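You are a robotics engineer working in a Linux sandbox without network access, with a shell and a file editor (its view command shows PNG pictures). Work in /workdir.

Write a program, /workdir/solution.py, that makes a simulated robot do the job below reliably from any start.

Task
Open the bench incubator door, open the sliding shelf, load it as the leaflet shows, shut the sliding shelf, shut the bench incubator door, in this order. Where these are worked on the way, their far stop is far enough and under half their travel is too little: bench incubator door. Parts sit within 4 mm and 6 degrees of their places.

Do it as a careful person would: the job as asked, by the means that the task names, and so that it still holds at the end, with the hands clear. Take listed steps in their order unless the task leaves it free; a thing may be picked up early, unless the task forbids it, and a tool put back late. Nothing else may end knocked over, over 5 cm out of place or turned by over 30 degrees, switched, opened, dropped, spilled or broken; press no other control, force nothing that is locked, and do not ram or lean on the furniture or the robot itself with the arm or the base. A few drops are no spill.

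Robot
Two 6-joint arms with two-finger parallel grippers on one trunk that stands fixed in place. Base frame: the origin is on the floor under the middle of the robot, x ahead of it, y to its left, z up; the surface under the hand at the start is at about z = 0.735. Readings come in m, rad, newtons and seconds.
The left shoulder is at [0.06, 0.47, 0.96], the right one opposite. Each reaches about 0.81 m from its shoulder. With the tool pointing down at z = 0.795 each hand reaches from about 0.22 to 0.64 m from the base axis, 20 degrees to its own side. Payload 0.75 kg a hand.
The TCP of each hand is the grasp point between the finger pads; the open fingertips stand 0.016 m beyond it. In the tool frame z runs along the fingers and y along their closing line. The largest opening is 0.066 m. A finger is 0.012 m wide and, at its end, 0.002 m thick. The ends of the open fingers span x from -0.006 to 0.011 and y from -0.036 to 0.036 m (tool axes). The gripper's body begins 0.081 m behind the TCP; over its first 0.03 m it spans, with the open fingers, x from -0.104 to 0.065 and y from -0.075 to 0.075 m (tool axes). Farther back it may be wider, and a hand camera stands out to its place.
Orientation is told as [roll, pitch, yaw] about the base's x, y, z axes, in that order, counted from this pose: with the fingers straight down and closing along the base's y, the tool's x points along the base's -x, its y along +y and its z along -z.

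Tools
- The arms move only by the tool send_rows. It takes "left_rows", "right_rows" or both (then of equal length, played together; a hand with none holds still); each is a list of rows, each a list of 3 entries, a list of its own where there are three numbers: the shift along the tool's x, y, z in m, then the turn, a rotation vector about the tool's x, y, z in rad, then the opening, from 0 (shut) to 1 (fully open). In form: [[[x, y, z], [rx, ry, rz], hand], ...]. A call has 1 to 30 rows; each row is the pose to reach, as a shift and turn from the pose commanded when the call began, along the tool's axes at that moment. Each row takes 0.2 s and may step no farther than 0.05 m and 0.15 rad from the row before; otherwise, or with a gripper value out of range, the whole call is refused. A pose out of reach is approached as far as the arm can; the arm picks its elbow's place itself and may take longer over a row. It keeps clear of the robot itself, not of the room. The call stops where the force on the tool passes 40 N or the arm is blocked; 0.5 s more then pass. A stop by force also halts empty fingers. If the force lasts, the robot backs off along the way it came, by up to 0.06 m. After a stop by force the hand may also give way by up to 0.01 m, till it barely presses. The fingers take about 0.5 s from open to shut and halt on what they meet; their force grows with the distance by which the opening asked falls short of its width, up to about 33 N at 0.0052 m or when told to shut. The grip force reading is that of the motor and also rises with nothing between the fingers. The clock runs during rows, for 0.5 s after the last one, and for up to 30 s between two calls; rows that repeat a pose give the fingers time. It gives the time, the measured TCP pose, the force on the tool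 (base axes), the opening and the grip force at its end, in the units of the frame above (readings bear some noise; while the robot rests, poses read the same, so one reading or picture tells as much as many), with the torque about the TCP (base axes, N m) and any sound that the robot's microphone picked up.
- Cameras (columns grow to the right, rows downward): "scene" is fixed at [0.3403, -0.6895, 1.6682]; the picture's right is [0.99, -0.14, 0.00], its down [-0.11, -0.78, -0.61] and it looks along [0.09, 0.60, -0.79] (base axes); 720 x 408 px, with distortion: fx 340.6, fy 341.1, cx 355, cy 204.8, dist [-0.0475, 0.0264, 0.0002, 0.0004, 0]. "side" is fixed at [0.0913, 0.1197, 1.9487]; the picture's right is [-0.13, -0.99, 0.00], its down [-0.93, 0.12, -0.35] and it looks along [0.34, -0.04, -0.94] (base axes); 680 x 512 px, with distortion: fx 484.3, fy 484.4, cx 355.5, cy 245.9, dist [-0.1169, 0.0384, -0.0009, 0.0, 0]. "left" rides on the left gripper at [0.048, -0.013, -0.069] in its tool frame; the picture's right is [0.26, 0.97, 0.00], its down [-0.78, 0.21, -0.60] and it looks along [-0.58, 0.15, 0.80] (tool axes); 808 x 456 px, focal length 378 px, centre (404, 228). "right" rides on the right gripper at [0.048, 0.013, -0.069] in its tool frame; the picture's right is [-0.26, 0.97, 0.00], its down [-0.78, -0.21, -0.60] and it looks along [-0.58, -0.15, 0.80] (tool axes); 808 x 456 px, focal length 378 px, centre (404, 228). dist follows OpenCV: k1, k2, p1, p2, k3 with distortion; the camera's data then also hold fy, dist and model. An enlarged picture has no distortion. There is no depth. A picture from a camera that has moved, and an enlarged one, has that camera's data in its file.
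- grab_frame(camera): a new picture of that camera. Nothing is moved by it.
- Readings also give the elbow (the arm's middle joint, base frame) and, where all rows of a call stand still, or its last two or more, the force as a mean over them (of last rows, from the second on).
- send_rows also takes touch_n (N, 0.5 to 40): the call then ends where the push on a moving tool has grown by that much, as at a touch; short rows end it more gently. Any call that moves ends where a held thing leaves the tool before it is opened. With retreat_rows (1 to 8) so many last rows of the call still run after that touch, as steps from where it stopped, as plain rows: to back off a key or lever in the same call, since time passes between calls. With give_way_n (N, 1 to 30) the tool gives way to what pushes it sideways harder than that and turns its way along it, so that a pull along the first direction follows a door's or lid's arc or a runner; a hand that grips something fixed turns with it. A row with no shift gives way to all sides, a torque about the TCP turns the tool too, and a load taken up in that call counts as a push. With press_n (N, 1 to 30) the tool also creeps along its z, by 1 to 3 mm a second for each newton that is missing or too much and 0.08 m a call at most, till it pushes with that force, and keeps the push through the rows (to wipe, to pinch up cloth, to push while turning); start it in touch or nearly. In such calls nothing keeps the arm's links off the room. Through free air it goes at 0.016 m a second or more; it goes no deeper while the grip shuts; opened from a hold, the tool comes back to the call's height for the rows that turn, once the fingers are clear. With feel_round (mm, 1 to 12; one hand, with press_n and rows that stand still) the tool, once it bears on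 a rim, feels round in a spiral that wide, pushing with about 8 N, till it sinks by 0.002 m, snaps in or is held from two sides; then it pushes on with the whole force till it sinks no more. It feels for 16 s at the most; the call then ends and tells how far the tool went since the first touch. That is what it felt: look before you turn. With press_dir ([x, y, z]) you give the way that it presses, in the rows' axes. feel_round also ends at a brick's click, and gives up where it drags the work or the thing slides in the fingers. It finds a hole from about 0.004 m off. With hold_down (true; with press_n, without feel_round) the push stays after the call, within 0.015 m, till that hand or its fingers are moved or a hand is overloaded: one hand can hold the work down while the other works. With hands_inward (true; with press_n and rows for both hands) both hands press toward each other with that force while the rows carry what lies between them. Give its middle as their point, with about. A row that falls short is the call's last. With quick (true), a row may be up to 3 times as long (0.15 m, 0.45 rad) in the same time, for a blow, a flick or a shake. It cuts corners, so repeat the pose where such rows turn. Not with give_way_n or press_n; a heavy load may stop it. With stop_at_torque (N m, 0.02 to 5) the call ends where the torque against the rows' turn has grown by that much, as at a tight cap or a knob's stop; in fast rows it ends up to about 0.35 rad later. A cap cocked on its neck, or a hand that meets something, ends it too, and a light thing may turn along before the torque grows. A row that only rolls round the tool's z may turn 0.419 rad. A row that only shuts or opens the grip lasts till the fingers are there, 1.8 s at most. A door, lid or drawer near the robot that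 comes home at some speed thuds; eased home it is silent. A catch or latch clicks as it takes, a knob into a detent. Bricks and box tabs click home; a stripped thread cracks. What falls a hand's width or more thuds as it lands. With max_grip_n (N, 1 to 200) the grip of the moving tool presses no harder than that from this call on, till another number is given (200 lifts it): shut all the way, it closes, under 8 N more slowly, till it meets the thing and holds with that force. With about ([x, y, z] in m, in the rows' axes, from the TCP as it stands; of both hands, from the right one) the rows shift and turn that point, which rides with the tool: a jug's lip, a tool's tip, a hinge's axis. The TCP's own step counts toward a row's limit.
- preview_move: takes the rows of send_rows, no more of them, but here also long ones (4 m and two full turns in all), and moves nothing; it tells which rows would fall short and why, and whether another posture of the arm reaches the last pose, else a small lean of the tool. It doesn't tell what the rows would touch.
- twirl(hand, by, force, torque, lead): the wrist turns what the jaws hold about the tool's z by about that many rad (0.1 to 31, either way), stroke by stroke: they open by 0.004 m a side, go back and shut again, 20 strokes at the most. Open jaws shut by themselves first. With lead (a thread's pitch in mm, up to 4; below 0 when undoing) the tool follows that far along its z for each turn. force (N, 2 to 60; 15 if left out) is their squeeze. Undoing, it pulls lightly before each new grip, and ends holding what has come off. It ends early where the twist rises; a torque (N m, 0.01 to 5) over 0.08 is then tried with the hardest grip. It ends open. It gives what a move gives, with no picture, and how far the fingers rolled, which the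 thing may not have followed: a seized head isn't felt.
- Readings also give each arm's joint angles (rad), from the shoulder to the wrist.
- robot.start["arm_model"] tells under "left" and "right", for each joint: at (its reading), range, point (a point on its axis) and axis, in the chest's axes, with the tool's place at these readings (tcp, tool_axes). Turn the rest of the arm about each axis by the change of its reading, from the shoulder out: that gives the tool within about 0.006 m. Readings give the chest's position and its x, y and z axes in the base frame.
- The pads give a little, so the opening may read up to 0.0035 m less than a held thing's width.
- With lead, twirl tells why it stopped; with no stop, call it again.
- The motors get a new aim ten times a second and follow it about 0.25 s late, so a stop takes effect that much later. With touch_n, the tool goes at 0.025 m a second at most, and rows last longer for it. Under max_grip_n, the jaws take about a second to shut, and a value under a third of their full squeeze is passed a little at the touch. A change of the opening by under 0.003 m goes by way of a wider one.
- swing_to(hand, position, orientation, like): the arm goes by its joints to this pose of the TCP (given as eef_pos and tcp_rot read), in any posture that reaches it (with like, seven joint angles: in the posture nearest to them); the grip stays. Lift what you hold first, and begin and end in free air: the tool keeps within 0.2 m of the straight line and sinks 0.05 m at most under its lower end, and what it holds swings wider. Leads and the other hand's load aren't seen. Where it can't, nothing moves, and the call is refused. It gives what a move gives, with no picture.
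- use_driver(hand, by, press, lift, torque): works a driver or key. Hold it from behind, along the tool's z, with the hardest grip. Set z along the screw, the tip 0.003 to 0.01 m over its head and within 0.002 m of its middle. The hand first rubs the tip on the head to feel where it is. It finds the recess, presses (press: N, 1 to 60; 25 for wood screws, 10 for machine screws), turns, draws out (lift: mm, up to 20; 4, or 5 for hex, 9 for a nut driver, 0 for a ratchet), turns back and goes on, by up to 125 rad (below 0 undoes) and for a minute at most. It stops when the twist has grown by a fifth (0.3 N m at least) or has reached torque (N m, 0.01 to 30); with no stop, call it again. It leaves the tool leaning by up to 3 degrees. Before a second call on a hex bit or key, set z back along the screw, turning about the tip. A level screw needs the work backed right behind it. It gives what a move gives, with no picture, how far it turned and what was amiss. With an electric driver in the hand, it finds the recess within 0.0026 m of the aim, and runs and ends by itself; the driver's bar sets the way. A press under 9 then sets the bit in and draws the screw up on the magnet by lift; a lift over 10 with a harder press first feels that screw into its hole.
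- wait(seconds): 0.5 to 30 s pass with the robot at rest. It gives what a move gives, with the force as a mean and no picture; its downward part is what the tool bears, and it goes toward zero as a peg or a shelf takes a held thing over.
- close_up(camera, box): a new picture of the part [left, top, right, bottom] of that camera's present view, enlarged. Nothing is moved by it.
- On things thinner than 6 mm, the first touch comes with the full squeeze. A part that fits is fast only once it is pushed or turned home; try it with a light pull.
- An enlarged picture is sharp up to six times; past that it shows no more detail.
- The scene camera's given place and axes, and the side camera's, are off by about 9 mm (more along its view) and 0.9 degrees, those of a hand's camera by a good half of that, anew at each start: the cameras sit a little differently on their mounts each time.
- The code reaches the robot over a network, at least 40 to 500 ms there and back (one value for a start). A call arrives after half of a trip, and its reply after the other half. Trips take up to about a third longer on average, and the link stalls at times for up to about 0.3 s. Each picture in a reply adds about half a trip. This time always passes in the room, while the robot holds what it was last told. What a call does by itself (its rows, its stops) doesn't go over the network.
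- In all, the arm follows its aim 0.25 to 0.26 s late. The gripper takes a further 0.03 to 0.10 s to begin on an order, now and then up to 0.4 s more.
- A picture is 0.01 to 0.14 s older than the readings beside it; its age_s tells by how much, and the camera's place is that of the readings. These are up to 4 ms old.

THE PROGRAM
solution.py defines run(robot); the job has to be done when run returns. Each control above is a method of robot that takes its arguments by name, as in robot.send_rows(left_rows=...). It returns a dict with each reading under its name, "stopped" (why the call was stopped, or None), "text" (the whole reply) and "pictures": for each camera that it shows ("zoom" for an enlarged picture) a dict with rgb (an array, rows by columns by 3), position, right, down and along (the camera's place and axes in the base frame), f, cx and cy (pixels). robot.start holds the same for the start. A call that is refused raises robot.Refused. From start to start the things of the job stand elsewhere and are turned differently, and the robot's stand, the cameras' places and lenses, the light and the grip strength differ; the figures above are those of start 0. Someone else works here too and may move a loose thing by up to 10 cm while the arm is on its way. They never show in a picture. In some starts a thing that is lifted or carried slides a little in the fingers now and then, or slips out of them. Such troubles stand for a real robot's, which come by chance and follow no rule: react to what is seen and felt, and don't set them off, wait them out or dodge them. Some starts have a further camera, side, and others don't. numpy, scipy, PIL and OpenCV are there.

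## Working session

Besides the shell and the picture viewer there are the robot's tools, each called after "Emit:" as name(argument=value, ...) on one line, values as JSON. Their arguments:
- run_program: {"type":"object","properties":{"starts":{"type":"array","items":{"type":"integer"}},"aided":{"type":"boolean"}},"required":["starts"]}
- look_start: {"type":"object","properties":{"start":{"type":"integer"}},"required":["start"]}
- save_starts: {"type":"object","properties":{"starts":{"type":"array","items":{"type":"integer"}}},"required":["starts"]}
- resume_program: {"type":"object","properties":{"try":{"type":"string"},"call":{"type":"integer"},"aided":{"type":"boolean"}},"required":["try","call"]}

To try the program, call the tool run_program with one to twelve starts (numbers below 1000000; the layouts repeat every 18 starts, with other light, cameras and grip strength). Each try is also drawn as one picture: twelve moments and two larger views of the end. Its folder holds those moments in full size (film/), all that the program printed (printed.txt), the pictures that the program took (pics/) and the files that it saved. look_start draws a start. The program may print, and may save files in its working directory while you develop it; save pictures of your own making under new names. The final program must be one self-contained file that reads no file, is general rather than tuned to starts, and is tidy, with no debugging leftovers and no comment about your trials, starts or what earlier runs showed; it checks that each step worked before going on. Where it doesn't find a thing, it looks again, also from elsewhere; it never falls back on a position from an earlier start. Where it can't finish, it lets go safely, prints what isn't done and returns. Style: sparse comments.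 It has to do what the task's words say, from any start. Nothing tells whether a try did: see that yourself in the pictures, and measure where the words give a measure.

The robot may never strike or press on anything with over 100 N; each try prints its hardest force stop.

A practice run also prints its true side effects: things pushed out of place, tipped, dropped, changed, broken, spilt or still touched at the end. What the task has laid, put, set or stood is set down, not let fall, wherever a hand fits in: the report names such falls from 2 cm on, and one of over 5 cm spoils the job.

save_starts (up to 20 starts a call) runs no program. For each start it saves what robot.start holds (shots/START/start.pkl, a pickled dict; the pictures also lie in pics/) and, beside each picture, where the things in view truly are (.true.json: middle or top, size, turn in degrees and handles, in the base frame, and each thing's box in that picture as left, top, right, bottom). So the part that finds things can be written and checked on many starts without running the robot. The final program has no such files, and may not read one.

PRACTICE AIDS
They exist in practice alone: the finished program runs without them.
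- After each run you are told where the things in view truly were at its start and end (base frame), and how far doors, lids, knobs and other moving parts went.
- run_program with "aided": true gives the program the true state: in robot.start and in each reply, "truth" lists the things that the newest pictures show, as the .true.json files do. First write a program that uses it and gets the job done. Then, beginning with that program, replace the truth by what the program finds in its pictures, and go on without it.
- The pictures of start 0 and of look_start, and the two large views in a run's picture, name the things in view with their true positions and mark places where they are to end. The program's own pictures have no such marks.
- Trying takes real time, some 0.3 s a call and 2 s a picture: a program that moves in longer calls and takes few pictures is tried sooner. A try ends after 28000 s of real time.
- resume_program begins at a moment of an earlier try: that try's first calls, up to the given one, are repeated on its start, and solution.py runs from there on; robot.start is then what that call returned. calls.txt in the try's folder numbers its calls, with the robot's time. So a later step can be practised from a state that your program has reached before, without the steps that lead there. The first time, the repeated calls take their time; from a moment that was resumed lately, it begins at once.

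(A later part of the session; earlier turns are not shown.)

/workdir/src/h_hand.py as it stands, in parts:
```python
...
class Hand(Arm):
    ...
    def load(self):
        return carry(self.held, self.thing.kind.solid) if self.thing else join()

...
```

```bash
cd /workdir; cat exp/p1.py; sed -n 1,212p src/e_scene.py
```

```text
import sys,pickle,glob; sys.path.insert(0,'/workdir')
import solution as S; from solution import *
S.dbg=lambda *a:None
np.set_printoptions(precision=1,suppress=True,linewidth=200)
class R: pass
def load(run, call=None):
    start,log=pickle.load(open(f'/workdir/runs/{run}/log.pkl','rb'))
    r=R(); r.start=start; r.Refused=Exception; job=Job(r)
    fs=sorted(glob.glob(f'/workdir/runs/{run}/state_*.pkl'),key=lambda f:int(f.split('_')[-2]))
    sts=[pickle.load(open(f,'rb')) for f in fs]
    st=[s for s in sts if s['step']==5][0] if call is None else [s for s,f in zip(sts,fs) if int(f.split('_')[-2])<=call][-1]
    b=job.bench=job.left.bench=job.right.bench=Bench(st['bench']['cabinet']); vars(b).update(st['bench'])
    b.things=[Thing({k.name:k for k in STOCK}[n],f) for n,f in st['things']]
    for h,v in zip(job.hands,st['hands']): vars(h).update(v)
    return job,log
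PARTS=['f1a','f1b','f2a','f2b','rail','motor','d405','cam','w1','w2','fo1','fo2']
def rooms(h,q,gap,b,load=join()):
    sol=arm_solids(h,q[None],gap)[0]
    groups={'cab':carry(b.cabinet,CABINET),'shelf':carry(b.deck,SHELF)}
    out=[]
    for g,w in groups.items():
        c=clearance(sol[:,None],w,0.02)*1e3
        out+=[f'{g}-{p}:{x:.1f}' for p,x in zip(PARTS,c) if x<9]
    return ' '.join(out)
if __name__=='__main__':
    for run,calls in (('038_start305',(267,274,283)),('033_start217',(210,218,226,292)),('038_start306',(276,)),('038_start310',(234,))):
        job,log=load(run); h=job.left; b=job.bench
        print(run,'out',round(b.out,4))
        for c in calls:
            for k in (c-3,c-2):
                h.link.readings=log[k]['read']
                print(' ',k+1,log[k]['name'],h.tool[:3,3]*1e3,h.force,np.array(h.link.readings['left_ft_torque']),rooms(h,h.q,0.0024,b))
    for y0 in (0,0.05):
      for out in (0.2,0.196,0.192,0.188):
        b=Bench(flat(0.51,y0,TABLE)).opened(out); F=leaflet()[0].frame(b)
        print(y0,out,[rooms(h,h.angles(shifted(F@PAN_PINCH.tool,z*UP)),g,b) for z,g in ((0,0.0024),(0.019,0.0024),(0,0.0164))])


# ---------------------------------------------------------------- what is on the bench

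TABLE, TABLE_EDGE = 0.735, 0.2
TRAY_HEIGHT, DECK_HEIGHT = 0.024, 0.088
LIGHT, PINK, ORANGE, YELLOW = np.array([(0.6, 0.6, 0.6), (1.4, -1, -0.4), (1, 0, -1), (0.5, 0.5, -1)])
BLUE = -ORANGE


class Nest:
    """Four corner guides on the shelf, in mm."""

    def __init__(self, x, y, length, width, arm, height, tint):
        self.frame, self.height = flat(x / 1000, y / 1000), height / 1000
        shape = np.array([(0, 0), (0, -arm), (2.3, -arm), (2.3, 2.3), (-arm, 2.3), (-arm, 0)]) + [length / 2, width / 2]
        corners = [(shape * [i, j] + [x, y], i * j) for i in (1, -1) for j in (1, -1)]
        self.edges = tinted(tint, *[prism(corner[::way], 0, height) for corner, way in corners])
        self.solid = join(*[block(*corner[[k, 3]].T, (0, height)) for corner, _ in corners for k in (1, 5)])


NESTS = {"pan": Nest(64.2, -52.6, 53, 133, 16, 7.5, -LIGHT), "logger": Nest(74.5, 89, 33, 53, 10, 7, -LIGHT),
         "carrier": Nest(-17.7, 89, 131, 89, 16, 6, -LIGHT), "orange": Nest(-20, -12.7, 75.3, 53.3, 10, 60.5, ORANGE),
         "blue": Nest(-20, -99, 75.3, 53.3, 10, 60.5, BLUE)}
WELLS = np.array([(1, 1, 1), (1, -1, 1), (-1, -1, 1), (-1, 1, 1)]) * [0.0414, 0.0218, 0.006]
WELL_DEPTH = 0.0032

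SHELF = join(block((-90, 92), (-138, 138), (-4, 0)), *[nest.solid for nest in NESTS.values()])
SHELF_HANDLE = block((-115, -91), (27, 35), (0, 37))
SHELF_EDGES = np.concatenate([nest.edges for nest in NESTS.values()])

FRONT = pose(np.array([[0, 0, -1], [-1, 0, 0], [0, 1, 0]]))
CABINET = join(block((0, 245), (-164, 164), (204, 239)), block((0, 245), (-164, 164), (0, 79)),
               block((0, 245), (146, 164), (0, 239)), block((0, 245), (-164, -146), (0, 239)),
               block((225, 245), (-164, 164), (0, 239)), block((-10, 4), (-177, -163), (65, 207)))
CABINET_EDGES = moved(FRONT, tinted(-LIGHT, outline(rectangle(52, 16.2, 65.1, 224.1), 0.4),
                                    outline(rectangle(52, 16.2, 123.4, 224.1), 0.4),
                                    outline(rectangle(322, 21.5, 0, 222), 0.4, 6)))
DOOR = block((-14, 1), (8.5, 335), (65, 206))
DOOR_HANDLE = block((-53, -14), (303, 317), (100, 192))
DOOR_EDGES = tinted(LIGHT, outline(rectangle(14.6, 326.2, -6.8, 171.6), 206.6, 4))

# The robot's platform and the table; then, in the incubator's frame, the wall and the leaflet's stand.
GROUND = join(block((-200, 182), (-900, 900), (0, 838)),
              block((1000 * TABLE_EDGE, 1000), (-900, 900), (0, 1000 * TABLE)))
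ROOM = join(block((-600, 500), (640, 900), (0, 900)), block((10, 300), (195, 640), (0, 85)),
            block((70, 300), (195, 640), (0, 285)))


class Grasp:
    """A hold with the pads, bite above their tips, at (x, y, z) of a thing (mm).

    A held thing can slide, swing about the closing line and, by give, turn about the other two axes.
    A thing with flat sides squares up to rolled fingers as they close.
    """

    def __init__(self, width, x, z, pitch, flip=0, yaw=0.0, roll=0.0, y=0.0, bite=5, slack=14, cost=0.0,
                 give=(0.01, 0.01), squares=False):
        self.pads = flat(PAD, 0, TIP - bite / 1000) @ pose(DOWN @ about(2, flip * np.pi) @ about(1, -pitch))
        self.tool, self.closed = (pose(about(2, yaw) @ about(0, [roll, 0 if squares else roll]),
                                       np.array([x, y, z]) / 1000) @ inverse(self.pads))
        self.play = np.array([0.006, 0.001, 0.006, give[0], 0.17, give[1]])
        self.width, self.ajar, self.wide = np.array([width, width + 4, width + slack]) / 1000
        self.cost = cost + 2 * pitch ** 2 + 2 * roll ** 2 + abs(x) / 20
        self.args = (width, x, round(z), float(pitch), flip, round(yaw, 1), roll)  # DEV

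    def holds(self, gap):
        return max(self.width - 0.005, self.width / 2) < gap < self.width + 0.003

    def kept(self, tool, pivot):
        return tool

    def on(self, frame):
        tool = frame @ self.tool
        return self.kept(tool, (tool @ self.pads)[:3, 3])

    def height(self, solid, tool, held, before, frame):
        """How far a thing is above a frame, with what it has given way in the fingers since before."""
        return (tool - frame @ inverse(before))[2, 3] + carry(tool @ (held - before), solid)[..., 2].max()

    def fit(self, kind, shot, held, blockers):
        """The fit of a thing that was held so. The more it would have given way, the better the fit must be."""
        pads = shot.tool @ self.pads

        def attempt(share, *change):
            guess = pads @ twist(self.play * [0, 0, *change, 0]) @ inverse(self.pads) @ held
            return kind.fit(guess, [shot], self.play * share, blockers, pads)

        fit, slid = attempt(0.25, 0, 0, 0), attempt(1, 0, 0, 0)
        if slid.support > fit.support + 0.06:
            fit = slid
        if fit.support > GOOD_FIT:
            return fit
        far = best_fit([attempt(1, 0, x, y) for x in (-3, 0, 3) for y in (-3, -1.5, 0, 1.5, 3)]
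                       + [attempt(1, z, 0, 0) for z in (-1, -2, -3)])
        return far if far.support > GOOD_FIT + 0.1 and far.count > 0.7 * fit.count else fit


class Pinch(Grasp):
    """A weak hold in tight room: the hand keeps its pitch, however the thing swings."""

    def kept(self, tool, pivot):
        swing = np.arctan2(tool[2, 0], -tool[2, 2]) - np.arctan2(self.tool[2, 0], -self.tool[2, 2])
        line = pose(tool[:3, :3], pivot)
        return line @ pose(about(1, -swing)) @ inverse(line) @ tool

    def height(self, solid, tool, held, before, frame):
        return carry(tool @ held - frame, solid)[..., 2].max()


class Kind:
    """A sort of thing. Its mark is the patch by which it is spotted: tint, outline and place (mm).

    Its lies are its frames on a level floor: upright, then as it may have fallen (quarter turns about z and y).
    """

    def __init__(self, name, tint, mark, mark_at, edges, solid, turns, grasps, raised=0.0, falls=(), sideways=None):
        self.name, self.tint, self.mark, self.mark_at = name, tint, mark, np.array(mark_at) / 1000
        self.edges, self.solid, self.grasps = np.concatenate(edges), join(*solid), grasps
        self.sideways = np.concatenate(sideways or edges)
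        self.turns = flat(yaw=np.arange(turns) * 2 * np.pi / turns)
        self.round, self.raised, self.lies = turns > 2, raised, [flat()]
        for spin, tip in falls:
            rotation = about(1, tip * np.pi / 2) @ about(2, spin * np.pi / 2)
            corners = self.solid.reshape(-1, 3) @ rotation.T
            self.lies.append(pose(rotation, -np.r_[corners.mean(0)[:2], corners[:, 2].min()]))

    def edges_at(self, frame):
        return self.edges if abs(frame[2, 2]) > 0.5 else self.sideways

    def lying(self, lie):
        """The sort of thing that this one looks like when it lies so."""
        other = copy.copy(self)
        other.edges = moved(lie, self.edges_at(lie))
        if abs(lie[2, 2]) < 0.5:
            size = np.ptp(carry(lie, self.solid), axis=(0, 1))
            other.mark, other.mark_at, other.round = rectangle(*1000 * size[:2]), 0.8 * size * UP, False
        return other

    def fit(self, guess, shots, spread, blockers, basis=None):
        """The best fit near a guess, whichever way round the thing's print lies."""
        turns = self.turns[:1] if self.round else self.turns
        blockers = blockers if self.round else join(blockers, carry(guess, self.solid[1:]))
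        return best_fit(Fit(moved(half, self.edges_at(guess)), guess, shots, spread, blockers, basis) for half in turns)

    def fit_leaning(self, guess, shots, blockers):
        """The best fit near a guess, for a thing that may lean on something."""
        spread = [0.006, 0.006, 0.006, 0.12, 0.12, 0 if self.round else 0.1]
        fit = self.fit(guess, shots, spread, blockers)
        if fit.support > GOOD_FIT + 0.1:
            return fit
        leaning = best_fit(self.fit(guess @ twist(np.r_[0, 0, 0.006, tilt, 0]), shots, spread, blockers)
                           for tilt in circle(0.22, count=8))
        return leaning if leaning.support > fit.support + 0.1 else fit


def flask(name, tint):
    cap = moved(pose(about(1, -np.pi / 2), (0, 0, 0.0147)), prism(circle(10.4, count=24), 43, 58.5, step=1.5))
    liquid = prism(rectangle(67.3, 44.1), 1.6, 6.4)
    grasps = [Grasp(50, x, z, pitch, flip, cost=z / 6 - 2)
              for x in (-10, 0, 8) for z in (14, 20) for pitch in LEANS for flip in (0, 1)]
    grasps += [Grasp(21, -51, 14.7, pitch, flip, roll=roll, bite=4.5, slack=8, cost=15 + 60 * flip, give=(0.12, 0.02))
               for pitch in (0, -0.2, -0.35, -0.45, -0.55, -0.7) for roll in (0.55, 0, -0.3, -0.45, -0.55, -0.65)
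               for flip in (0, 1)]
    return Kind(name + " flask", tint, rectangle(25.9, 39.8), (15, 0, 26.3),
                [tinted(tint, outline(rectangle(25.9, 39.8, 15), 26.3, 1.5), cap),
                 tinted(PINK, liquid[liquid[:, 0, 0] < -0.01])],
                [block((-36, 36), (-25, 25), (0, 26)), block((-59, -36), (-10.5, 10.5), (4, 25.5))],
                1, grasps, raised=TRAY_HEIGHT)


def wick():
    """The outline of the pan's white wick. Seen at a slant, its near side is bounded by the rim."""
    own, rim = outline(rectangle(120.5, 41), 19.4), outline(rectangle(125, 45), 23.5)
    own[:, 3], own[:, 4, 0] = unit(2 * own[:, 3] - UP), True
    rim[:, 2] = rim[:, 3] = unit(2 * rim[:, 3] - UP)
    own[:, 4, 2] = rim[:, 4, 2] = True
    return tinted(LIGHT, own, rim)


LEANS = (-0.75, -0.5, -0.25, 0, 0.25, 0.5, 0.75)
STEEP = np.outer((1, -1), (0.65, 0.79, 0.92, 1.57, 2.22, 2.36, 2.49)).ravel()
FLASKS = {"orange": flask("orange", ORANGE), "blue": flask("blue", BLUE)}
LOGGER = Kind("logger", YELLOW + LIGHT / 3, rectangle(49, 29), (0, 0, 17),
              [tinted(YELLOW + LIGHT / 3, prism(rectangle(50, 30), 0, 20, 3.5, 1.5)),
               tinted(-YELLOW, outline(rectangle(38.2, 16.3, 0, 4.5), 20, 1.5))],
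              [block((-25, 25), (-15, 15), (0, 20))], 2,
              [Grasp(width, 0, z, pitch, yaw=yaw, cost=z / 6 - 2 + 15 * (pitch > 0.6))
               for width, yaw in ((30, 0), (50, np.pi / 2)) for z in (12, 15) for pitch in LEANS + (-0.62, 0.62)]
              + [Grasp(width, 0, 10 + 2 * np.cos(pitch), pitch, yaw=yaw, cost=60)
                 for width, yaw in ((30, 0), (50, np.pi / 2)) for pitch in STEEP],
              falls=((1, 1), (3, 1), (0, 1), (2, 1), (0, 2)))
PAN = Kind("pan", LIGHT / 2, rectangle(123, 43), (0, 0, 20), [wick()], [block((-65, 65), (-25, 25), (0, 24))], 2,
           [Grasp(50, x, 12, pitch) for x in (-30, 0, 30) for pitch in LEANS]
           + [Grasp(50, 0, 17, 0, roll=roll, cost=60, give=(0.1, 0.01), squares=True) for roll in (-0.2, 0.2)]
           + [Grasp(2.4, 64, 24.2, pitch, flip, np.pi / 2, cost=150, give=(0.12, 0.1))
              for pitch in (-0.52, 0.52) for flip in (0, 1)])
PAN_PINCH = Pinch(2.4, 64, 24.2, 0.52, 1, np.pi / 2, y=-12, give=(0.12, 0.1))
PAN_WAY = np.array([flat(-0.012, 0.089), flat(0.029, 0.1, 0, 0.3), flat(0.07, 0.06, 0, 0.38)]) @ flat(yaw=np.pi / 2)
CARRIER = Kind("carrier", -LIGHT / 2, rectangle(128, 86), (0, 0, 4),
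               [tinted(-LIGHT, outline(rectangle(128, 86), 4))],
               [block((-64, 64), (-43, 43), (0, 4)), block((-3, 3), (-19, 19), (0, 34))], 2,
               [Grasp(6, 0, 20, pitch, yaw=np.pi / 2) for pitch in LEANS]
               + [Grasp(38, 0, 20, pitch, cost=25) for pitch in LEANS])
AGAR = outline(circle(16.9, count=60), 4.5)
DISH = Kind("dish", PINK + LIGHT / 3, circle(18.3), (0, 0, 7),
            [tinted(PINK, AGAR, moved(pose(DOWN, 0.0065 * UP), AGAR)), tinted(LIGHT, prism(circle(19.25), 4.5, 12))],
            [block((-19.3, 19.3), (-8, 8), (0, 12), flat(yaw=k * np.pi / 4)) for k in range(4)], 24,
            [Grasp(38.5, 0, 10 + 3 * abs(pitch), pitch) for pitch in (-0.45, -0.3, -0.15, 0, 0.15, 0.3, 0.45)]
            + [Grasp(38.5, 0, 6 + 6 * np.cos(pitch), pitch, cost=60) for pitch in STEEP], falls=((0, 1), (0, 2)),
            sideways=[tinted(2 * PINK, prism(circle(16.7, count=60), 1, 4.5)), prism(circle(19.25), 4.5, 12)])
STOCK = {PAN: 1, CARRIER: 1, LOGGER: 1, DISH: 4, FLASKS["orange"]: 3, FLASKS["blue"]: 3}
```

```bash
cd /workdir; ./lg 039_start404 | head -60 | cut -c1-220; cat src/f_find.py; ls runs/039_start404 | head -30; ls runs/039_start404/pics | wc -l
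```

```text
[1] ==== STEP 0 looking over the bench t 1.2 cpu 1
[80] fingers left 0.94 [0.4 -0.2 -0.2 -0. -0.2 3.5]
[80] fingers right 0.95 [0.7 -0.1 0.8 0.1 0.5 -5.7]
[80] cabinet 2334 0.5031 -0.0027 0.6216 1809 [507.4 -0.1 733.2] -0.0489
[80] found pan [(0.49, 0.59), (0.4, 0.21)]
[80] found carrier [(0.66, 0.7), (0.34, 0.32)]
[80] found logger [(0.53, 0.62), (0.35, 0.1)]
[80] found dish [(0.58, 0.71), (0.49, 0.64), (0.49, 0.64), (0.32, 0.18), (0.29, 0.13)]
[80] !!!! RETRY not every dish was found
[141] fingers left 0.94 [0.3 0.1 -0.7 -0.2 -0.2 4.4]
[141] fingers right 0.95 [0.5 0.1 0.4 0. 0.5 -5.7]
[141] cabinet 2596 0.5064 -0.0006 0.6853 1511 [508.3 -1. 733.5] 0.0143
[141] found pan [(0.5, 0.65), (0.41, 0.27)]
[141] found carrier [(0.66, 0.7), (0.34, 0.4)]
[141] found logger [(0.58, 0.64), (0.34, 0.12)]
[141] found dish [(0.58, 0.69), (0.45, 0.68), (0.49, 0.65), (0.31, 0.18), (0.28, 0.11)]
[141] !!!! RETRY not every dish was found
[214] fingers left 0.94 [0.4 -0.1 -0. -0. -0.2 3.3]
[214] fingers right 0.94 [-0. -0.5 1.4 0.2 0.5 -4.6]
[214] cabinet 3283 0.5045 -0.0029 0.622 1978 [507.6 -0.5 733.1] 0.0246
[214] found pan [(0.48, 0.62), (0.4, 0.25)]
[214] found carrier [(0.66, 0.68), (0.33, 0.31)]
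[214] found logger [(0.57, 0.6), (0.35, 0.15)]
[214] found dish [(0.56, 0.72), (0.47, 0.64), (0.49, 0.62), (0.31, 0.17), (0.29, 0.12)]
[214] !!!! RETRY not every dish was found
[291] fingers left 0.94 [0.4 -0.1 -0.3 -0.1 -0.2 3.8]
[291] fingers right 0.95 [0.5 -0.2 1.2 0.2 0.4 -5.3]
[291] cabinet 2517 0.5047 -0.0024 0.6273 1895 [507.4 -0.3 733.4] 0.0069
[291] found pan [(0.51, 0.64), (0.4, 0.26)]
[291] found carrier [(0.66, 0.71), (0.34, 0.3)]
[291] found logger [(0.56, 0.62), (0.34, 0.1)]
[291] found dish [(0.58, 0.72), (0.51, 0.67), (0.49, 0.65), (0.33, 0.18), (0.28, 0.13)]
[291] !!!! RETRY not every dish was found
[352] fingers left 0.94 [0.5 -0. -0.5 -0.1 -0.2 3.2]
[352] fingers right 0.94 [0.3 0.2 0.7 0.1 0.5 -5.]
[352] cabinet 2745 0.5052 -0.0003 0.6961 1518 [507.4 -0.5 733.4] -0.0127
[352] found pan [(0.5, 0.65), (0.41, 0.27)]
[352] found carrier [(0.66, 0.71), (0.34, 0.39)]
[352] found logger [(0.58, 0.64), (0.34, 0.17)]
[352] found dish [(0.58, 0.74), (0.52, 0.68), (0.48, 0.67), (0.31, 0.19), (0.28, 0.11)]
[352] !!!! RETRY not every dish was found
[425] fingers left 0.94 [0.4 -0. -0.1 -0. -0.2 3.8]
[425] fingers right 0.94 [0.5 -0.4 1.2 0.2 0.4 -5.2]
[425] cabinet 3504 0.5041 -0.0031 0.6225 1971 [507.5 -0.6 733.1] 0.007
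[425] found pan [(0.49, 0.62), (0.39, 0.25)]
[425] found carrier [(0.66, 0.68), (0.34, 0.31)]
[425] found logger [(0.58, 0.61), (0.35, 0.1)]
[425] found dish [(0.59, 0.76), (0.53, 0.71), (0.55, 0.7), (0.33, 0.17), (0.28, 0.12)]
[425] !!!! RETRY not every dish was found
[502] fingers left 0.94 [0.3 -0.1 -0.2 -0.1 -0.2 3.6]
[502] fingers right 0.95 [1.1 -0.1 0.9 0.2 0.4 -6.1]
[502] cabinet 2633 0.504 -0.0019 0.6366 1898 [507.3 -0. 733.4] 0.0021
[502] found pan [(0.51, 0.63), (0.4, 0.24)]
[502] found carrier [(0.66, 0.7), (0.34, 0.33)]
[502] found logger [(0.57, 0.62), (0.34, 0.1)]
[502] found dish [(0.58, 0.72), (0.5, 0.68), (0.5, 0.66), (0.33, 0.18), (0.28, 0.13)]
[502] !!!! RETRY not every dish was found
[563] fingers left 0.94 [0.4 -0. -0.2 -0.1 -0.2 3.9]
[563] fingers right 0.94 [0.7 0.3 1. 0.3 0.4 -5.5]
[563] cabinet 3033 0.5051 -0.0008 0.6767 1504 [507.9 -0.8 732.9] -0.0074


# ---------------------------------------------------------------- finding things

CELL = 0.002
GOOD_FIT, POOR_FIT, SURE = 0.33, 0.2, 20
AREA = np.array([(0.18, -0.7), (0.76, 0.72)])
FLOORS = TABLE + np.array([0, TRAY_HEIGHT, 0.092, 0.114, 0.144])


def likeness(shot, tint):
    """How much of a tint each pixel has, against the picture's own grey."""
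    rgb = cv2.blur(shot.rgb, (3, 3)).astype(np.float32) + 20
    return np.log(rgb) @ np.float32(tint) * 2.5


def slopes(shots, tint, low, size, height, blockers):
    """A map, at one height, of how the likeness to a tint changes, averaged over the pictures."""
    total, views = np.zeros((2, *size), np.float32), np.full(size, 0.15, np.float32)
    for shot in shots:
        first, last = (np.clip((shot.eye[:2] + reach - low) / CELL, 0, size).astype(int) for reach in (-0.3, 0.3))
        if min(last - first) < 8:
            continue
        window = np.s_[first[0]:last[0], first[1]:last[1]]
        points = np.dstack([*(np.mgrid[window] * CELL + low[:, None, None]), np.full(last - first, height)])
        coarse = points[2::4, 2::4]
        seen = shot.shows(coarse.reshape(-1, 3), blockers).reshape(coarse.shape[:2]).astype(np.float32)
        seen = cv2.resize(seen, points.shape[1::-1]) > 0.99
        weight = seen * unit(shot.eye - points)[..., 2] ** 2
        pixels = shot.project(points).astype(np.float32)
        level = cv2.remap(likeness(shot, tint), pixels[..., 0], pixels[..., 1], cv2.INTER_LINEAR)
        slope = np.array(np.gradient(cv2.GaussianBlur(level, (0, 0), 0.8)))
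        total[(..., *window)] += weight * slope / (np.hypot(*slope) + 0.15)
        views[window] += weight
    return total / views


def spot(kind, shots, floor, blockers, area=AREA, most=3):
    """Fits of the likeliest things of a kind that stand at the height of floor."""
    size = ((area[1] - area[0]) / CELL).astype(int)
    field = slopes(shots, kind.tint, area[0], size, floor + kind.mark_at[2], blockers)
    yaws, scores = np.arange(1 if kind.round else 30) * np.pi / 30, []
    for yaw in yaws:
        shape = np.zeros((91, 91), np.uint8)
        corners = kind.mark @ about(2, yaw)[:2, :2].T / (1000 * CELL) + 45
        cv2.fillPoly(shape, [np.round(corners[:, ::-1] * 16).astype(np.int32)], 255, cv2.LINE_AA, 4)
        pattern = np.array(np.gradient(shape.astype(np.float32)))
        pattern /= np.hypot(*pattern).sum()
        scores.append(sum(cv2.filter2D(field[k], -1, pattern[k], borderType=cv2.BORDER_CONSTANT) for k in (0, 1)))
    best, fits = np.max(scores, 0), []
    for _ in range(most):
        i, j = np.unravel_index(best.argmax(), size)
        if best[i, j] < 0.12:
            break
        place = flat(*(area[0] + CELL * np.array([i, j])), floor, yaws[np.argmax([score[i, j] for score in scores])])
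        spread = [0.005, 0.005, 0.005, 0, 0, 0 if kind.round else 0.12]
        fit = max((Fit(kind.edges, place @ flat(yaw=yaw) @ flat(-kind.mark_at[0]), shots, spread, blockers)
                   for yaw in (0, np.pi)), key=lambda fit: fit.support * fit.count)
        fit.score = best[i, j]  # DEV
        fits.append(fit)
        cv2.circle(best, (int(j), int(i)), 15, 0, -1)
    return fits


def sightings(kind, shots, blockers, area):
    """Fits of a thing that may have come down on anything, and in any of its lies."""
    for floor, lie in itertools.product(FLOORS, kind.lies):
        for fit in spot(kind.lying(lie), shots, floor, blockers, area):
            fit.frame = fit.frame @ lie
            doubtful = lie[2, 2] > 0.5 and 0.1 < fit.support < GOOD_FIT + 0.15
            yield kind.fit_leaning(fit.frame, shots, blockers) if doubtful else fit


def find_cabinet(shots):
    """The incubator's frame, by way of its two red displays."""
    digits = [np.zeros((0, 3))]
    for shot in shots:
        red, green, blue = cv2.split(shot.rgb.astype(np.float32))
        lit = (red > 90) & (red > 2.5 * np.maximum(green, blue)) & (cv2.blur(green, (9, 9)) < 60)
        digits.append(shot.on_level(np.argwhere(lit)[:, ::-1], TABLE + 0.224))
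    digits = np.concatenate(digits)[:, :2]
    digits = digits[((digits > AREA[0]) & (digits < AREA[1])).all(1)]
    if len(digits) < 30:
        return None
    some = digits[::1 + len(digits) // 500]
    crowd = (np.abs(some[:, None] - some) < [0.02, 0.065]).all(2)
    x, y = np.percentile(some[crowd[crowd.sum(1).argmax()]], [10, 90], axis=0).mean(0)
    fit = best_fit(Fit(CABINET_EDGES, flat(x, y + 0.094 + shift, TABLE), shots, [0.015, 0.015, 0.006, 0, 0, 0.06])
                   for shift in (-0.02, 0, 0.02))
    dbg('cabinet', len(digits), x, y + 0.094, fit.support, fit.count, fit.frame[:3, 3] * 1e3, np.degrees(yaw_of(fit.frame)))  # DEV
    return fit.frame if fit.support > 0.3 else None
cal.pkl
calls.txt
dbg.txt
film
film.png
log.pkl
pics
printed.txt
solution.py
state_1115_2417.3.pkl
state_564_1260.5.pkl
state_640_1432.0.pkl
state_668_1492.5.pkl
state_669_1494.8.pkl
state_690_1542.9.pkl
state_772_1694.6.pkl
state_810_1767.5.pkl
state_851_1834.7.pkl
820
```

```bash
cd /workdir; cat src/c_vision.py; cat src/z_dev.py; cat exp/ev2.py
```

```text
# ---------------------------------------------------------------- pictures

GLARE = 238
FINGER_OUTLINE = np.array([(-1.7, 0, 16.4), (8.5, 0, 16.4), (-23, 5, -52), (21.6, 32, -52), (-22, 40, -47)]) / 1000


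class Shot:
    """A picture of a hand camera with the place it was taken from."""

    def __init__(self, arm, picture):
        self.arm, self.rgb, self.gap = arm, picture["rgb"], arm.gap
        self.focal, self.centre = picture["f"], np.array([picture["cx"], picture["cy"]]) - 0.5
        self.given = given_camera(picture)
        self.given_mount = inverse(arm.read_pose()) @ self.given
        self.locate()

    def stand(self, tool):
        self.tool, self.camera = tool, tool @ self.arm.mount
        self.eye = self.camera[:3, 3]
        return self

    def locate(self):
        self.read = self.arm.angles(self.given @ inverse(self.arm.given_mount))
        self.stand(self.arm.forward(self.read + self.arm.offsets))
        self.free = np.zeros(self.rgb.shape[:2], np.uint8)
        self.free[3:-3, 3:-3] = 1
        for side in (1, -1):
            self.blank(carry(self.tool, (FINGER_OUTLINE + [0, self.gap / 2, 0]) * [1, side, 1]))

    def blank(self, points):
        """Disregard the part of the picture that these points span."""
        hull = cv2.convexHull(self.project(points).astype(np.int32))
        cv2.fillConvexPoly(self.free, hull, 0)
        cv2.polylines(self.free, [hull], True, 0, 9)

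    def project(self, points):
        local = (points - self.eye) @ self.camera[:3, :3]
        return local[..., :2] / np.maximum(local[..., 2:], 0.002) * self.focal + self.centre

    def rays(self, pixels):
        return unit(np.c_[(pixels - self.centre) / self.focal, np.ones(len(pixels))])

    def on_level(self, pixels, height):
        rays = self.rays(pixels) @ self.camera[:3, :3].T
        return self.eye + rays * (height - self.eye[2]) / np.minimum(rays[:, 2:], -0.01)

    def shows(self, points, blockers=join()):
        pixels = np.clip(self.project(points), 0, np.array(self.free.shape[::-1]) - 1).astype(int)
        seen = self.free[pixels[:, 1], pixels[:, 0]] > 0
        seen[seen] = ~hidden(self.eye, points[seen], blockers)
        return seen

    def colours(self, pixels):
        pixels = pixels.astype(np.float32)
        return cv2.remap(self.rgb, pixels[..., 0], pixels[..., 1], cv2.INTER_LINEAR,
                         borderMode=cv2.BORDER_REPLICATE).astype(np.float32)


def edge(first, last, one, other, rim=True, radius=0.0, step=3.0):
    """Samples along an edge (mm): point, tangent, both normals, (silhouette only, rounding, blank inside), tint."""
    first, last = np.array(first, float), np.array(last, float)
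    count = max(1, round(norm(last - first) / step))
    points = first + (last - first) * (np.arange(count)[:, None] + 0.5) / count
    return np.array([[point / 1000, unit(last - first), one, other, (rim, radius / 1000, 0), (0, 0, 0)]
                     for point in points])


def tinted(tint, *edges):
    """Edges whose inside differs from their outside in this direction of colour."""
    edges = np.concatenate(edges)
    edges[:, 5] = tint
    return edges


def prism(corners, low, high, radius=0.0, step=3.0, lid=False):
    """Edges of an upright prism. Only its silhouette counts, and with lid its whole top outline."""
    corners = np.array(corners, float)
    sides = unit(np.roll(corners, -1, 0) - corners)
    normals = np.c_[sides[:, 1], -sides[:, 0], np.zeros(len(corners))]
    mitres = (normals + np.roll(normals, 1, 0))[:, :2]
    corners = corners - 2 * radius * mitres / norm(mitres)[:, None] ** 2
    low, high, parts = low + radius, high - radius, []
    for a, b, normal, before in zip(corners, np.roll(corners, -1, 0), normals, np.roll(normals, 1, 0)):
        parts.append(edge([*a, high], [*b, high], (0, 0, 1), normal, not lid, radius, step))
        if high > low:
            parts.append(edge([*a, low], [*b, low], (0, 0, -1), normal, True, radius, step))
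            parts.append(edge([*a, low], [*a, high], normal, before, True, radius, step))
    return np.concatenate(parts)


def outline(corners, height, step=3.0):
    return prism(corners, height, height, step=step, lid=True)


def rectangle(length, width, x=0.0, y=0.0):
    return np.array([(-1, -1), (1, -1), (1, 1), (-1, 1)]) * [length / 2, width / 2] + [x, y]


def circle(radius, x=0.0, y=0.0, count=36):
    angles = np.arange(count) * 2 * np.pi / count
    return np.c_[np.cos(angles), np.sin(angles)] * radius / np.cos(np.pi / count) + [x, y]


def moved(frame, edges):
    out = edges.copy()
    out[:, :4] = edges[:, :4] @ frame[:3, :3].T
    out[:, 0] += frame[:3, 3]
    return out


def trace(edges, shots, basis, reach, blockers):
    """Contrast across each visible edge sample, and how the sample moves as the basis frame is twisted."""
    inset = 28 * int(edges[:, 4, 2].any())
    steps = np.arange(-reach - 1 - inset, reach + 2)
    profiles, effects = [np.zeros((0, 2 * reach + 1))], [np.zeros((0, 6))]
    for shot in shots:
        facing = (edges[:, 2:4] * (shot.eye - edges[:, :1])).sum(2) > 0
        seen = edges[np.where(edges[:, 4, 0] > 0, facing[:, 0] != facing[:, 1], facing[:, 0])]
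        seen = seen[shot.shows(seen[:, 0], blockers)]
        sight = unit(seen[:, 0] - shot.eye)
        across = np.cross(seen[:, 1], sight)
        seen, across = seen[norm(across) > 0.3], unit(across[norm(across) > 0.3])
        if not len(seen):
            continue
        across *= np.where((across * (seen[:, 2] * seen[:, 4, :1] + seen[:, 3])).sum(1, keepdims=True) < 0, -1, 1)
        points = seen[:, 0] + across * seen[:, 4, 1:2]
        pixels = shot.project(points)
        along = unit(shot.project(points + 1e-4 * seen[:, 1]) - pixels)
        normal = along[:, ::-1] * [1, -1]
        scale = ((shot.project(points + 1e-4 * across) - pixels) * normal).sum(1, keepdims=True) / 1e-4
        line = pixels[:, None] + (normal * np.sign(scale))[:, None] * steps[:, None]
        strip = sum(shot.colours(line + along[:, None] * aside) for aside in (-2, -1, 0, 1, 2)) / 5
        change = strip[:, :-2] - strip[:, 2:]
        contrast = np.where(seen[:, 5:].any(2), (change * seen[:, 5:]).sum(2).clip(0), norm(change))
        if inset:
            inner = ndimage.maximum_filter1d(contrast, 25)[:, 12:12 - inset]
            contrast = (contrast[:, inset:] - 4 * (inner - 25).clip(0)).clip(0)
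        effect = np.abs(scale) * np.c_[across @ basis[:3, :3], np.cross(points - basis[:3, 3], across) @ basis[:3, :3]]
        glaring = strip[:, np.abs(steps) < 5].min((1, 2)) > GLARE
        kept = ~glaring | (np.arange(len(seen)) % 4 == 0) | (reach > 5)
        profiles.append(contrast[kept])
        effects.append(effect[kept])
    return np.concatenate(profiles), np.concatenate(effects)


def nearest_peaks(profiles, expected, width):
    """For each profile, the place of the clearest peak near the expected one, and its weight."""
    before, here, after = profiles[:, :-2], profiles[:, 1:-1], profiles[:, 2:]
    places = np.arange(here.shape[1]) - here.shape[1] // 2 + (after - before) / np.maximum(
        2 * (2 * here - before - after), 1e-6)
    weights = ((here >= before) & (here > after)) * here ** 2 / (here ** 2 + 12 ** 2)
    weights = weights / (1 + ((places - expected[:, None]) / width) ** 2) ** 2
    best = (np.arange(len(here)), weights.argmax(1))
    return np.where(weights[best] > 0, places[best], 0), weights[best]


class Fit:
    """The pose near a guess at which a model's edges match the pictures.

    spread gives how far off the guess may be (three shifts, three turns) in the axes of basis.
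    """

    def __init__(self, edges, guess, shots, spread, blockers=join(), basis=None):
        self.frame, self.basis = guess, guess if basis is None else basis
        self.spread, self.change = np.array(spread, float) + 1e-7, np.zeros(6)
        profiles, effects = trace(moved(guess, edges), shots, self.basis, 36, blockers)
        self.count, self.support = len(effects), 0.0
        if self.count < 12:
            return
        self.shift(self.search(profiles, effects))
        for widths in ((2.5, 2, 1.5), (1.5, 1.2, 1.2)):
            profiles, effects = trace(moved(self.frame, edges), shots, self.basis, 5, blockers)
            step, prior = np.zeros(6), np.diag(9 / self.spread ** 2)
            for width in widths:
                places, weights = nearest_peaks(profiles, effects @ step, width)
                self.firmness = effects.T * weights @ effects
                self.pull = effects.T * weights @ places
                step = np.linalg.solve(self.firmness + prior, self.pull - prior @ self.change)
            self.pull -= self.firmness @ step
            self.shift(step)
        self.count, mean = len(weights), weights.sum() / (len(weights) + 5)
        sides = np.c_[effects[:, :2], -effects[:, :2]].argmax(1)
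        by_side = (np.bincount(sides, weights, 4) + 5 * mean) / (np.bincount(sides, minlength=4) + 5)
        self.support = np.sqrt(mean * min(mean, 2 * by_side.min()))

    @property
    def evidence(self):
        return self.support * self.count ** 0.7

    def shift(self, step):
        after = self.basis @ twist(step)
        self.frame, self.basis = after @ inverse(self.basis) @ self.frame, after
        self.change += step

    def search(self, profiles, effects):
        random = np.random.default_rng(0)
        some = random.permutation(len(effects))[:350]
        profiles, effects = profiles[some], effects[some].astype(np.float32)
        crests = (profiles >= ndimage.maximum_filter1d(profiles, 3)) * profiles / (profiles + 30) * (profiles > 8)
        places = np.arange(crests.shape[1])
        best = np.zeros((1, 6))
        for size, width, count in ((1, 2.5, 3000), (0.25, 1.6, 1500), (0.08, 1.0, 800)):
            smooth = np.max([np.roll(crests, k, 1) * np.exp(-(k / width) ** 2 / 2) for k in range(-6, 7)], 0)
            smooth[:, [0, -1]] = 0.15
            trials = best[np.arange(count) % len(best)] + random.uniform(-size, size, (count, 6)) * self.spread
            trials = np.vstack([best, trials]).astype(np.float32)
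            index = np.clip(trials @ effects.T + (len(places) / 2), 0, places[-1]).astype(np.int32)
            scores = smooth[np.arange(len(effects)), index].mean(1)
            scores *= 1 - 0.03 * ((trials / self.spread) ** 2).mean(1)
            best = trials[np.argsort(-scores)[:12]]
        return best[0].astype(float)


def best_fit(fits):
    return max(fits, key=lambda fit: fit.support)


import glob, os, pickle, time, traceback
_run = run
def wrap(angle, period=2 * np.pi): return (angle + period / 2) % period - period / 2
_DBG = []
_S = dict(base=0, step=0, truth=[], job=None, t=0)
def dbg(*a):
    with open('dbg.txt', 'a') as f, np.printoptions(precision=1, suppress=True, linewidth=200, legacy='1.25'):
        print(f'[{_S["base"] + len(_DBG)}]', *[round(float(x), 4) if isinstance(x, float) else x for x in a], file=f)
def _to_truth():
    c = _S['job'].bench.cabinet
    return flat(0.51, round(c[1, 3] / 0.05) * 0.05, c[2, 3]) @ inverse(c)
def off(kind, frame):
    if not _S['truth'] or not _S['job'].bench: return ''
    F = _to_truth() @ frame
    if kind is None:
        o = [t['now'] for t in _S['truth'] if t['name'] == 'sliding shelf']
        return (F[:3, 3] - [0.6287 - o[0], round(F[1, 3] / 0.05) * 0.05, 0.823]) * 1e3 if o else ''
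    T = [t for t in _S['truth'] if 'size' in t and 'centre' in t and t['name'].split()[-1] == kind.name.split()[-1]]
    if not T: return ''
    P = kind.solid.reshape(-1, 3); c = carry(F, (P.min(0) + P.max(0)) / 2); t = min(T, key=lambda t: norm(c - t['centre']))
    yaw = np.radians(t['yaw'] + 90 * (kind.name[-5:] in ('flask', 'rrier')))
    return f"{((c - t['centre']) * 1e3).round(1).tolist()} {0 if kind.round else np.degrees(wrap(yaw_of(F) - yaw, np.pi)):.1f}deg tilt{t['tilt']}"
def moving(): return [t['now'] for t in _S['truth'] if 'now' in t]
def say(m): dbg('  MOVE', m.thing.kind.name, m.arm.name, round(m.cost), m.grasp.args, m.thing.frame[:2, 3] * 1e3, None if m.spot is None else (m.spot[:2, 3] * 1e3, round(float(yaw_of(m.spot)), 2)))
def checkpoint(job, name):
    job.left.link.call('wait', seconds=0.5)
    dbg('==== STEP', _S['step'], name, 't', _S['t'], 'cpu', round(time.process_time()))
    b = job.bench
    if b:
        pickle.dump({a.name: (a.offsets, a.mount, a.given_mount) for a in job.hands}, open('cal.pkl', 'wb'))
        pickle.dump(dict(step=_S['step'], bench={k: v for k, v in vars(b).items() if k != 'things'}, things=[(t.kind.name, t.frame) for t in b.things],
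                         seats=[int(np.argmin([norm((t.frame - s.frame(b))[:3, 3]) + (t.kind is not s.kind) for t in b.things])) if s.filled else None for s in job.seats], loader=job.loader.name, drawn=job.drawn,
                         hands=[{k: getattr(h, k) for k in ('offsets', 'mount', 'given_mount', 'opening')} for h in job.hands], start=_S['start']),
                    open(f'state_{_S["base"] + len(_DBG)}_{_S["t"]}.pkl', 'wb'))
    _S['step'] += 1
def restore(job, steps):
    _S['job'] = job; st = _S.get('state')
    if st:
        b = job.bench = job.left.bench = job.right.bench = Bench(st['bench']['cabinet']); vars(b).update(st['bench'])
        b.things = [Thing({k.name: k for k in STOCK}[n], f) for n, f in st['things']]
        for s, i in zip(job.seats, st['seats']):
            if i is not None: s.takes(b.things[i], b)
        job.loader = getattr(job, st.get('loader', 'left')); job.drawn = st.get('drawn', job.drawn)
        job.left.link.call('wait', seconds=0.5)
        for h, v in zip(job.hands, st['hands']): vars(h).update(v); h.aimed = h.q; h.open_shot = h.look()
        _S['step'] = st['step']
    steps = steps[_S['step']:globals().get('LAST_STEP')]
    return experiment(job, steps) or [] if 'experiment' in globals() else steps
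def _strip(r):
    r = dict(r); r['pictures'] = {c: {a: b for a, b in p.items() if a != 'rgb'} for c, p in r.get('pictures', {}).items()}
    return r
class _Spy:
    def __init__(s, robot):
        s._r = robot; s.start = robot.start; s.Refused = robot.Refused; s.last = _strip(robot.start)
        if robot.start.get('time_s', 1) > 0:
            f = min(sorted(glob.glob('/workdir/runs/*_' + os.getcwd().split('_')[-1] + '/state_*.pkl'))[::-1], key=lambda f: abs(float(f[:-4].split('_')[-1]) - robot.start['time_s']))
            _S['base'] = int(f.split('_')[-2]); _S['state'] = pickle.load(open(f, 'rb')); s.start = _S['state']['start']; dbg('resumed', f, robot.start['time_s'])
        _S['start'] = _strip(s.start)
    def __getattr__(s, name):
        def f(**k):
            try: r = getattr(s._r, name)(**k)
            except s.Refused as e:
                _DBG.append(dict(name=name, args=k, reply={'pictures': {}}, read=s.last)); dbg('REFUSED', name, e); raise
            if 'time_s' in r: s.last = _strip(r); _S['t'] = r['time_s']
            if r.get('truth'): _S['truth'] = r['truth']
            _DBG.append(dict(name=name, args=k, reply=_strip(r), read=s.last))
            odd = [l for l in r['text'].split('\n') if not l.startswith(('time_s', 'left_', 'right_', 'chest', 'left joints', 'right joints', 'taken', 'head pan', 'stops so far')) and 'times; it has' not in l]
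            if odd: dbg('REPLY', odd)
            return r
        return f
def run(robot):
    try: _run(_Spy(robot)); checkpoint(_S['job'], 'END')
    except Exception:
        dbg(traceback.format_exc()); print("CRASH")
    finally:
        dbg('cpu', time.process_time(), 'MB', __import__('resource').getrusage(0).ru_maxrss // 1024)
        pickle.dump((_S['start'], _DBG), open('log.pkl', 'wb'))
exec(open('/workdir/exp/m.py').read())
np.set_printoptions(precision=1)
for d in sys.argv[1:]:
    L=[]; dbg=lambda *a:L.append(a)
    A,S=load(d,cal='none'); S=[s for s in S if s.call<=80]; T=truths(S)
    J=Job.__new__(Job); J.hands=J.left,J.right=A; J.shots=[]; J.sweep=lambda:S; t0=time.process_time()
    _lv=Calibration.level
    def lv(s,*a): v=s.values[:24].copy(); _lv(s,*a); print('  dv',(s.values[:24]-v)*1e3)
    Calibration.level=lv; J.survey(); Calibration.level=_lv
    b=J.bench; cab=b.cabinet; W=flat(.51,round(cab[1,3]/.05)*.05,cab[2,3])@inverse(cab); P=np.array([tframe(t)[:3,3] for t in T])
    D=np.array([min((W@t.frame)[:3,3]-P,key=norm) for t in b.things])*1e3
    print(d,round(time.process_time()-t0),'s cab',[l[4:] for l in L if l[0]=='cabinet'][-1]); print(D.T); print('  ',' '.join(f'{l[1][:3]} {l[2][-2][1]}/{l[2][-1][1]}' for l in L[-6:]))
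```

```bash
cd /workdir; ./lg 039_start404 | sed -n 60,90p | cut -c1-200; cat exp/m.py; ls runs/039_start404/pics | head -8; python3 - <<'E'
import pickle
s,l=pickle.load(open('/workdir/runs/039_start404/log.pkl','rb'))
for t in s['truth']:
    print(t['name'],t.get('centre'),t.get('yaw'))
E
```

```text
[563] cabinet 3033 0.5051 -0.0008 0.6767 1504 [507.9 -0.8 732.9] -0.0074
[563] found pan [(0.5, 0.62), (0.42, 0.27)]
[563] found carrier [(0.66, 0.67), (0.34, 0.38)]
[563] found logger [(0.6, 0.61), (0.34, 0.12)]
[563] found dish [(0.59, 0.71), (0.53, 0.64), (0.28, 0.62), (0.48, 0.61), (0.32, 0.17)]
[563] found orange flask [(0.69, 0.71), (0.68, 0.71), (0.67, 0.67), (0.3, 0.07)]
[563] found blue flask [(0.68, 0.72), (0.7, 0.71), (0.7, 0.7), (0.35, 0.13)]
[563] cabinet 3033 0.5057 -0.0 0.6747 1506 [507.4 -0.4 733.9] 0.0055
[563] found pan [(0.52, 0.64), (0.41, 0.28)]
[563] found carrier [(0.66, 0.69), (0.34, 0.4)]
[563] found logger [(0.58, 0.61), (0.34, 0.16)]
[563] found dish [(0.59, 0.76), (0.53, 0.69), (0.48, 0.66), (0.28, 0.58), (0.32, 0.19)]
[563] found orange flask [(0.68, 0.71), (0.69, 0.7), (0.68, 0.67), (0.31, 0.13)]
[563] found blue flask [(0.68, 0.72), (0.71, 0.71), (0.71, 0.7), (0.36, 0.12)]
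[564] ==== STEP 1 making room for the door t 1260.5 cpu 131
[564] MOVE dish left 47 (38.5, 0, 10, 0.0, 0, 0.0, 0.0) [381. 36.2] (([415., 500.]), 0.0)
[568] fit dish 1 0.69 96 [-0.4 0. 0.5 -0. 0. 0.] off [-0.9, 0.7, -0.1] 0.0deg tilt0
[570] fit dish 1 0.65 100 [0.2 0.1 0.8 -0. 0. -0.] off [-0.7, 0.8, 0.8] 0.0deg tilt0
[570] fit dish 2 0.68 196 [0.1 0.1 0.6 -0. 0. -0.] off [-0.8, 0.8, 0.6] 0.0deg tilt0
[571] reach [0.4 1.4 -1.2]
[572] gripped dish 0.0373 0.0385
[574] load dish 0.37 87 [-1.2 0.1 -0.5 0.1 7.6 -0.] 0.0373 [-0.8, 0.9, 1.4] 0.0deg tilt1
[581] load dish 0.52 87 [0.1 0.1 -0. 0. 6.3 -0.] 0.0373 [1.2, 0.7, -0.1] 0.0deg tilt0
[583] down 0.1897
[586] MOVE dish left 49 (38.5, 0, 11, 0.3, 0, 0.0, 0.0) [312.1 -49.3] (([355., 500.]), 0.0)
[591] fit dish 1 0.73 97 [-0.6 0. 0.6 -0. 0. -0.] off [-0.9, 0.2, 0.4] 0.0deg tilt0
[595] fit dish 1 0.68 95 [-0.4 0.9 0.7 -0. 0. 0.] off [-1.3, 1.1, 0.7] 0.0deg tilt0
[595] fit dish 2 0.61 192 [-0.2 0.7 1.8 -0. -0. -0.] off [-1.1, 0.9, 1.8] 0.0deg tilt0
[596] reach [-2.7 0.1 -2.]
[597] reach [-1.1 1. -1.9]
[598] reach [0.4 1.2 -2.1]
exec(open('/workdir/exp/dv.py').read())
LYING = pose(about(1, -np.pi / 2), (0, 0, 0.015))
RINGS = [(x, y) for x in (42.3, -42.3) for y in (-22, 22)]
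M=dict(
flask=np.concatenate([prism(rectangle(72,50),0,26), outline(rectangle(26,40,15.5),26.2,2), moved(LYING,prism(circle(10.7),43,59,lid=True,step=2))]),
pan=np.concatenate([prism(rectangle(130,50),0,24,lid=True), outline(rectangle(120,40),21)]),
logger=prism(rectangle(50,30),0,20,2,step=2),
carrier=np.concatenate([prism(rectangle(128,86),0,4),prism(rectangle(6,38),4,34,lid=True)]),
dish=np.concatenate([prism(circle(19.5),0,12,lid=True), outline(circle(16.5),4)]))
def kind(t):
    for k in M:
        if k in t['name'].split()[-1]: return k
def tframe(t):
    k=kind(t); F=flat(*t['centre'][:2],t['foot_top_z'][0],np.radians(t['yaw']))
    if k=='flask': F=F@flat(yaw=np.pi/2)@flat(0.0115)
    if k=='carrier': F=F@flat(yaw=np.pi/2)
    return F
def truths(S):
    T={}
    for s in S:
        for t in s.truth or []:
            if kind(t): T[(t['name'],tuple(t['centre']))]=t
    return sorted(T.values(),key=kind)
000_left.json
000_left.png
000_right.json
000_right.png
000_scene.json
000_scene.png
000_side.json
000_side.png
bench incubator door [0.498, 0.011, 0.871] None
sliding shelf [0.628, -0.003, 0.824] None
orange-capped flask [0.324, 0.404, 0.772] -87.0
blue-capped flask [0.325, 0.307, 0.772] -92.0
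orange-capped flask [0.324, 0.235, 0.772] -88.0
blue-capped flask [0.438, 0.394, 0.772] -92.0
blue-capped flask [0.44, 0.314, 0.772] -79.0
orange-capped flask [0.446, 0.225, 0.772] -94.0
dish carrier [0.289, -0.263, 0.752] -77.0
small culture dish [0.384, 0.036, 0.741] -61.0
small culture dish [0.277, -0.493, 0.741] -117.0
small culture dish [0.315, -0.049, 0.741] 170.0
small culture dish [0.314, -0.125, 0.741] 1.0
wick pan [0.481, -0.319, 0.747] -162.0
temperature logger [0.47, -0.22, 0.745] 161.0
```

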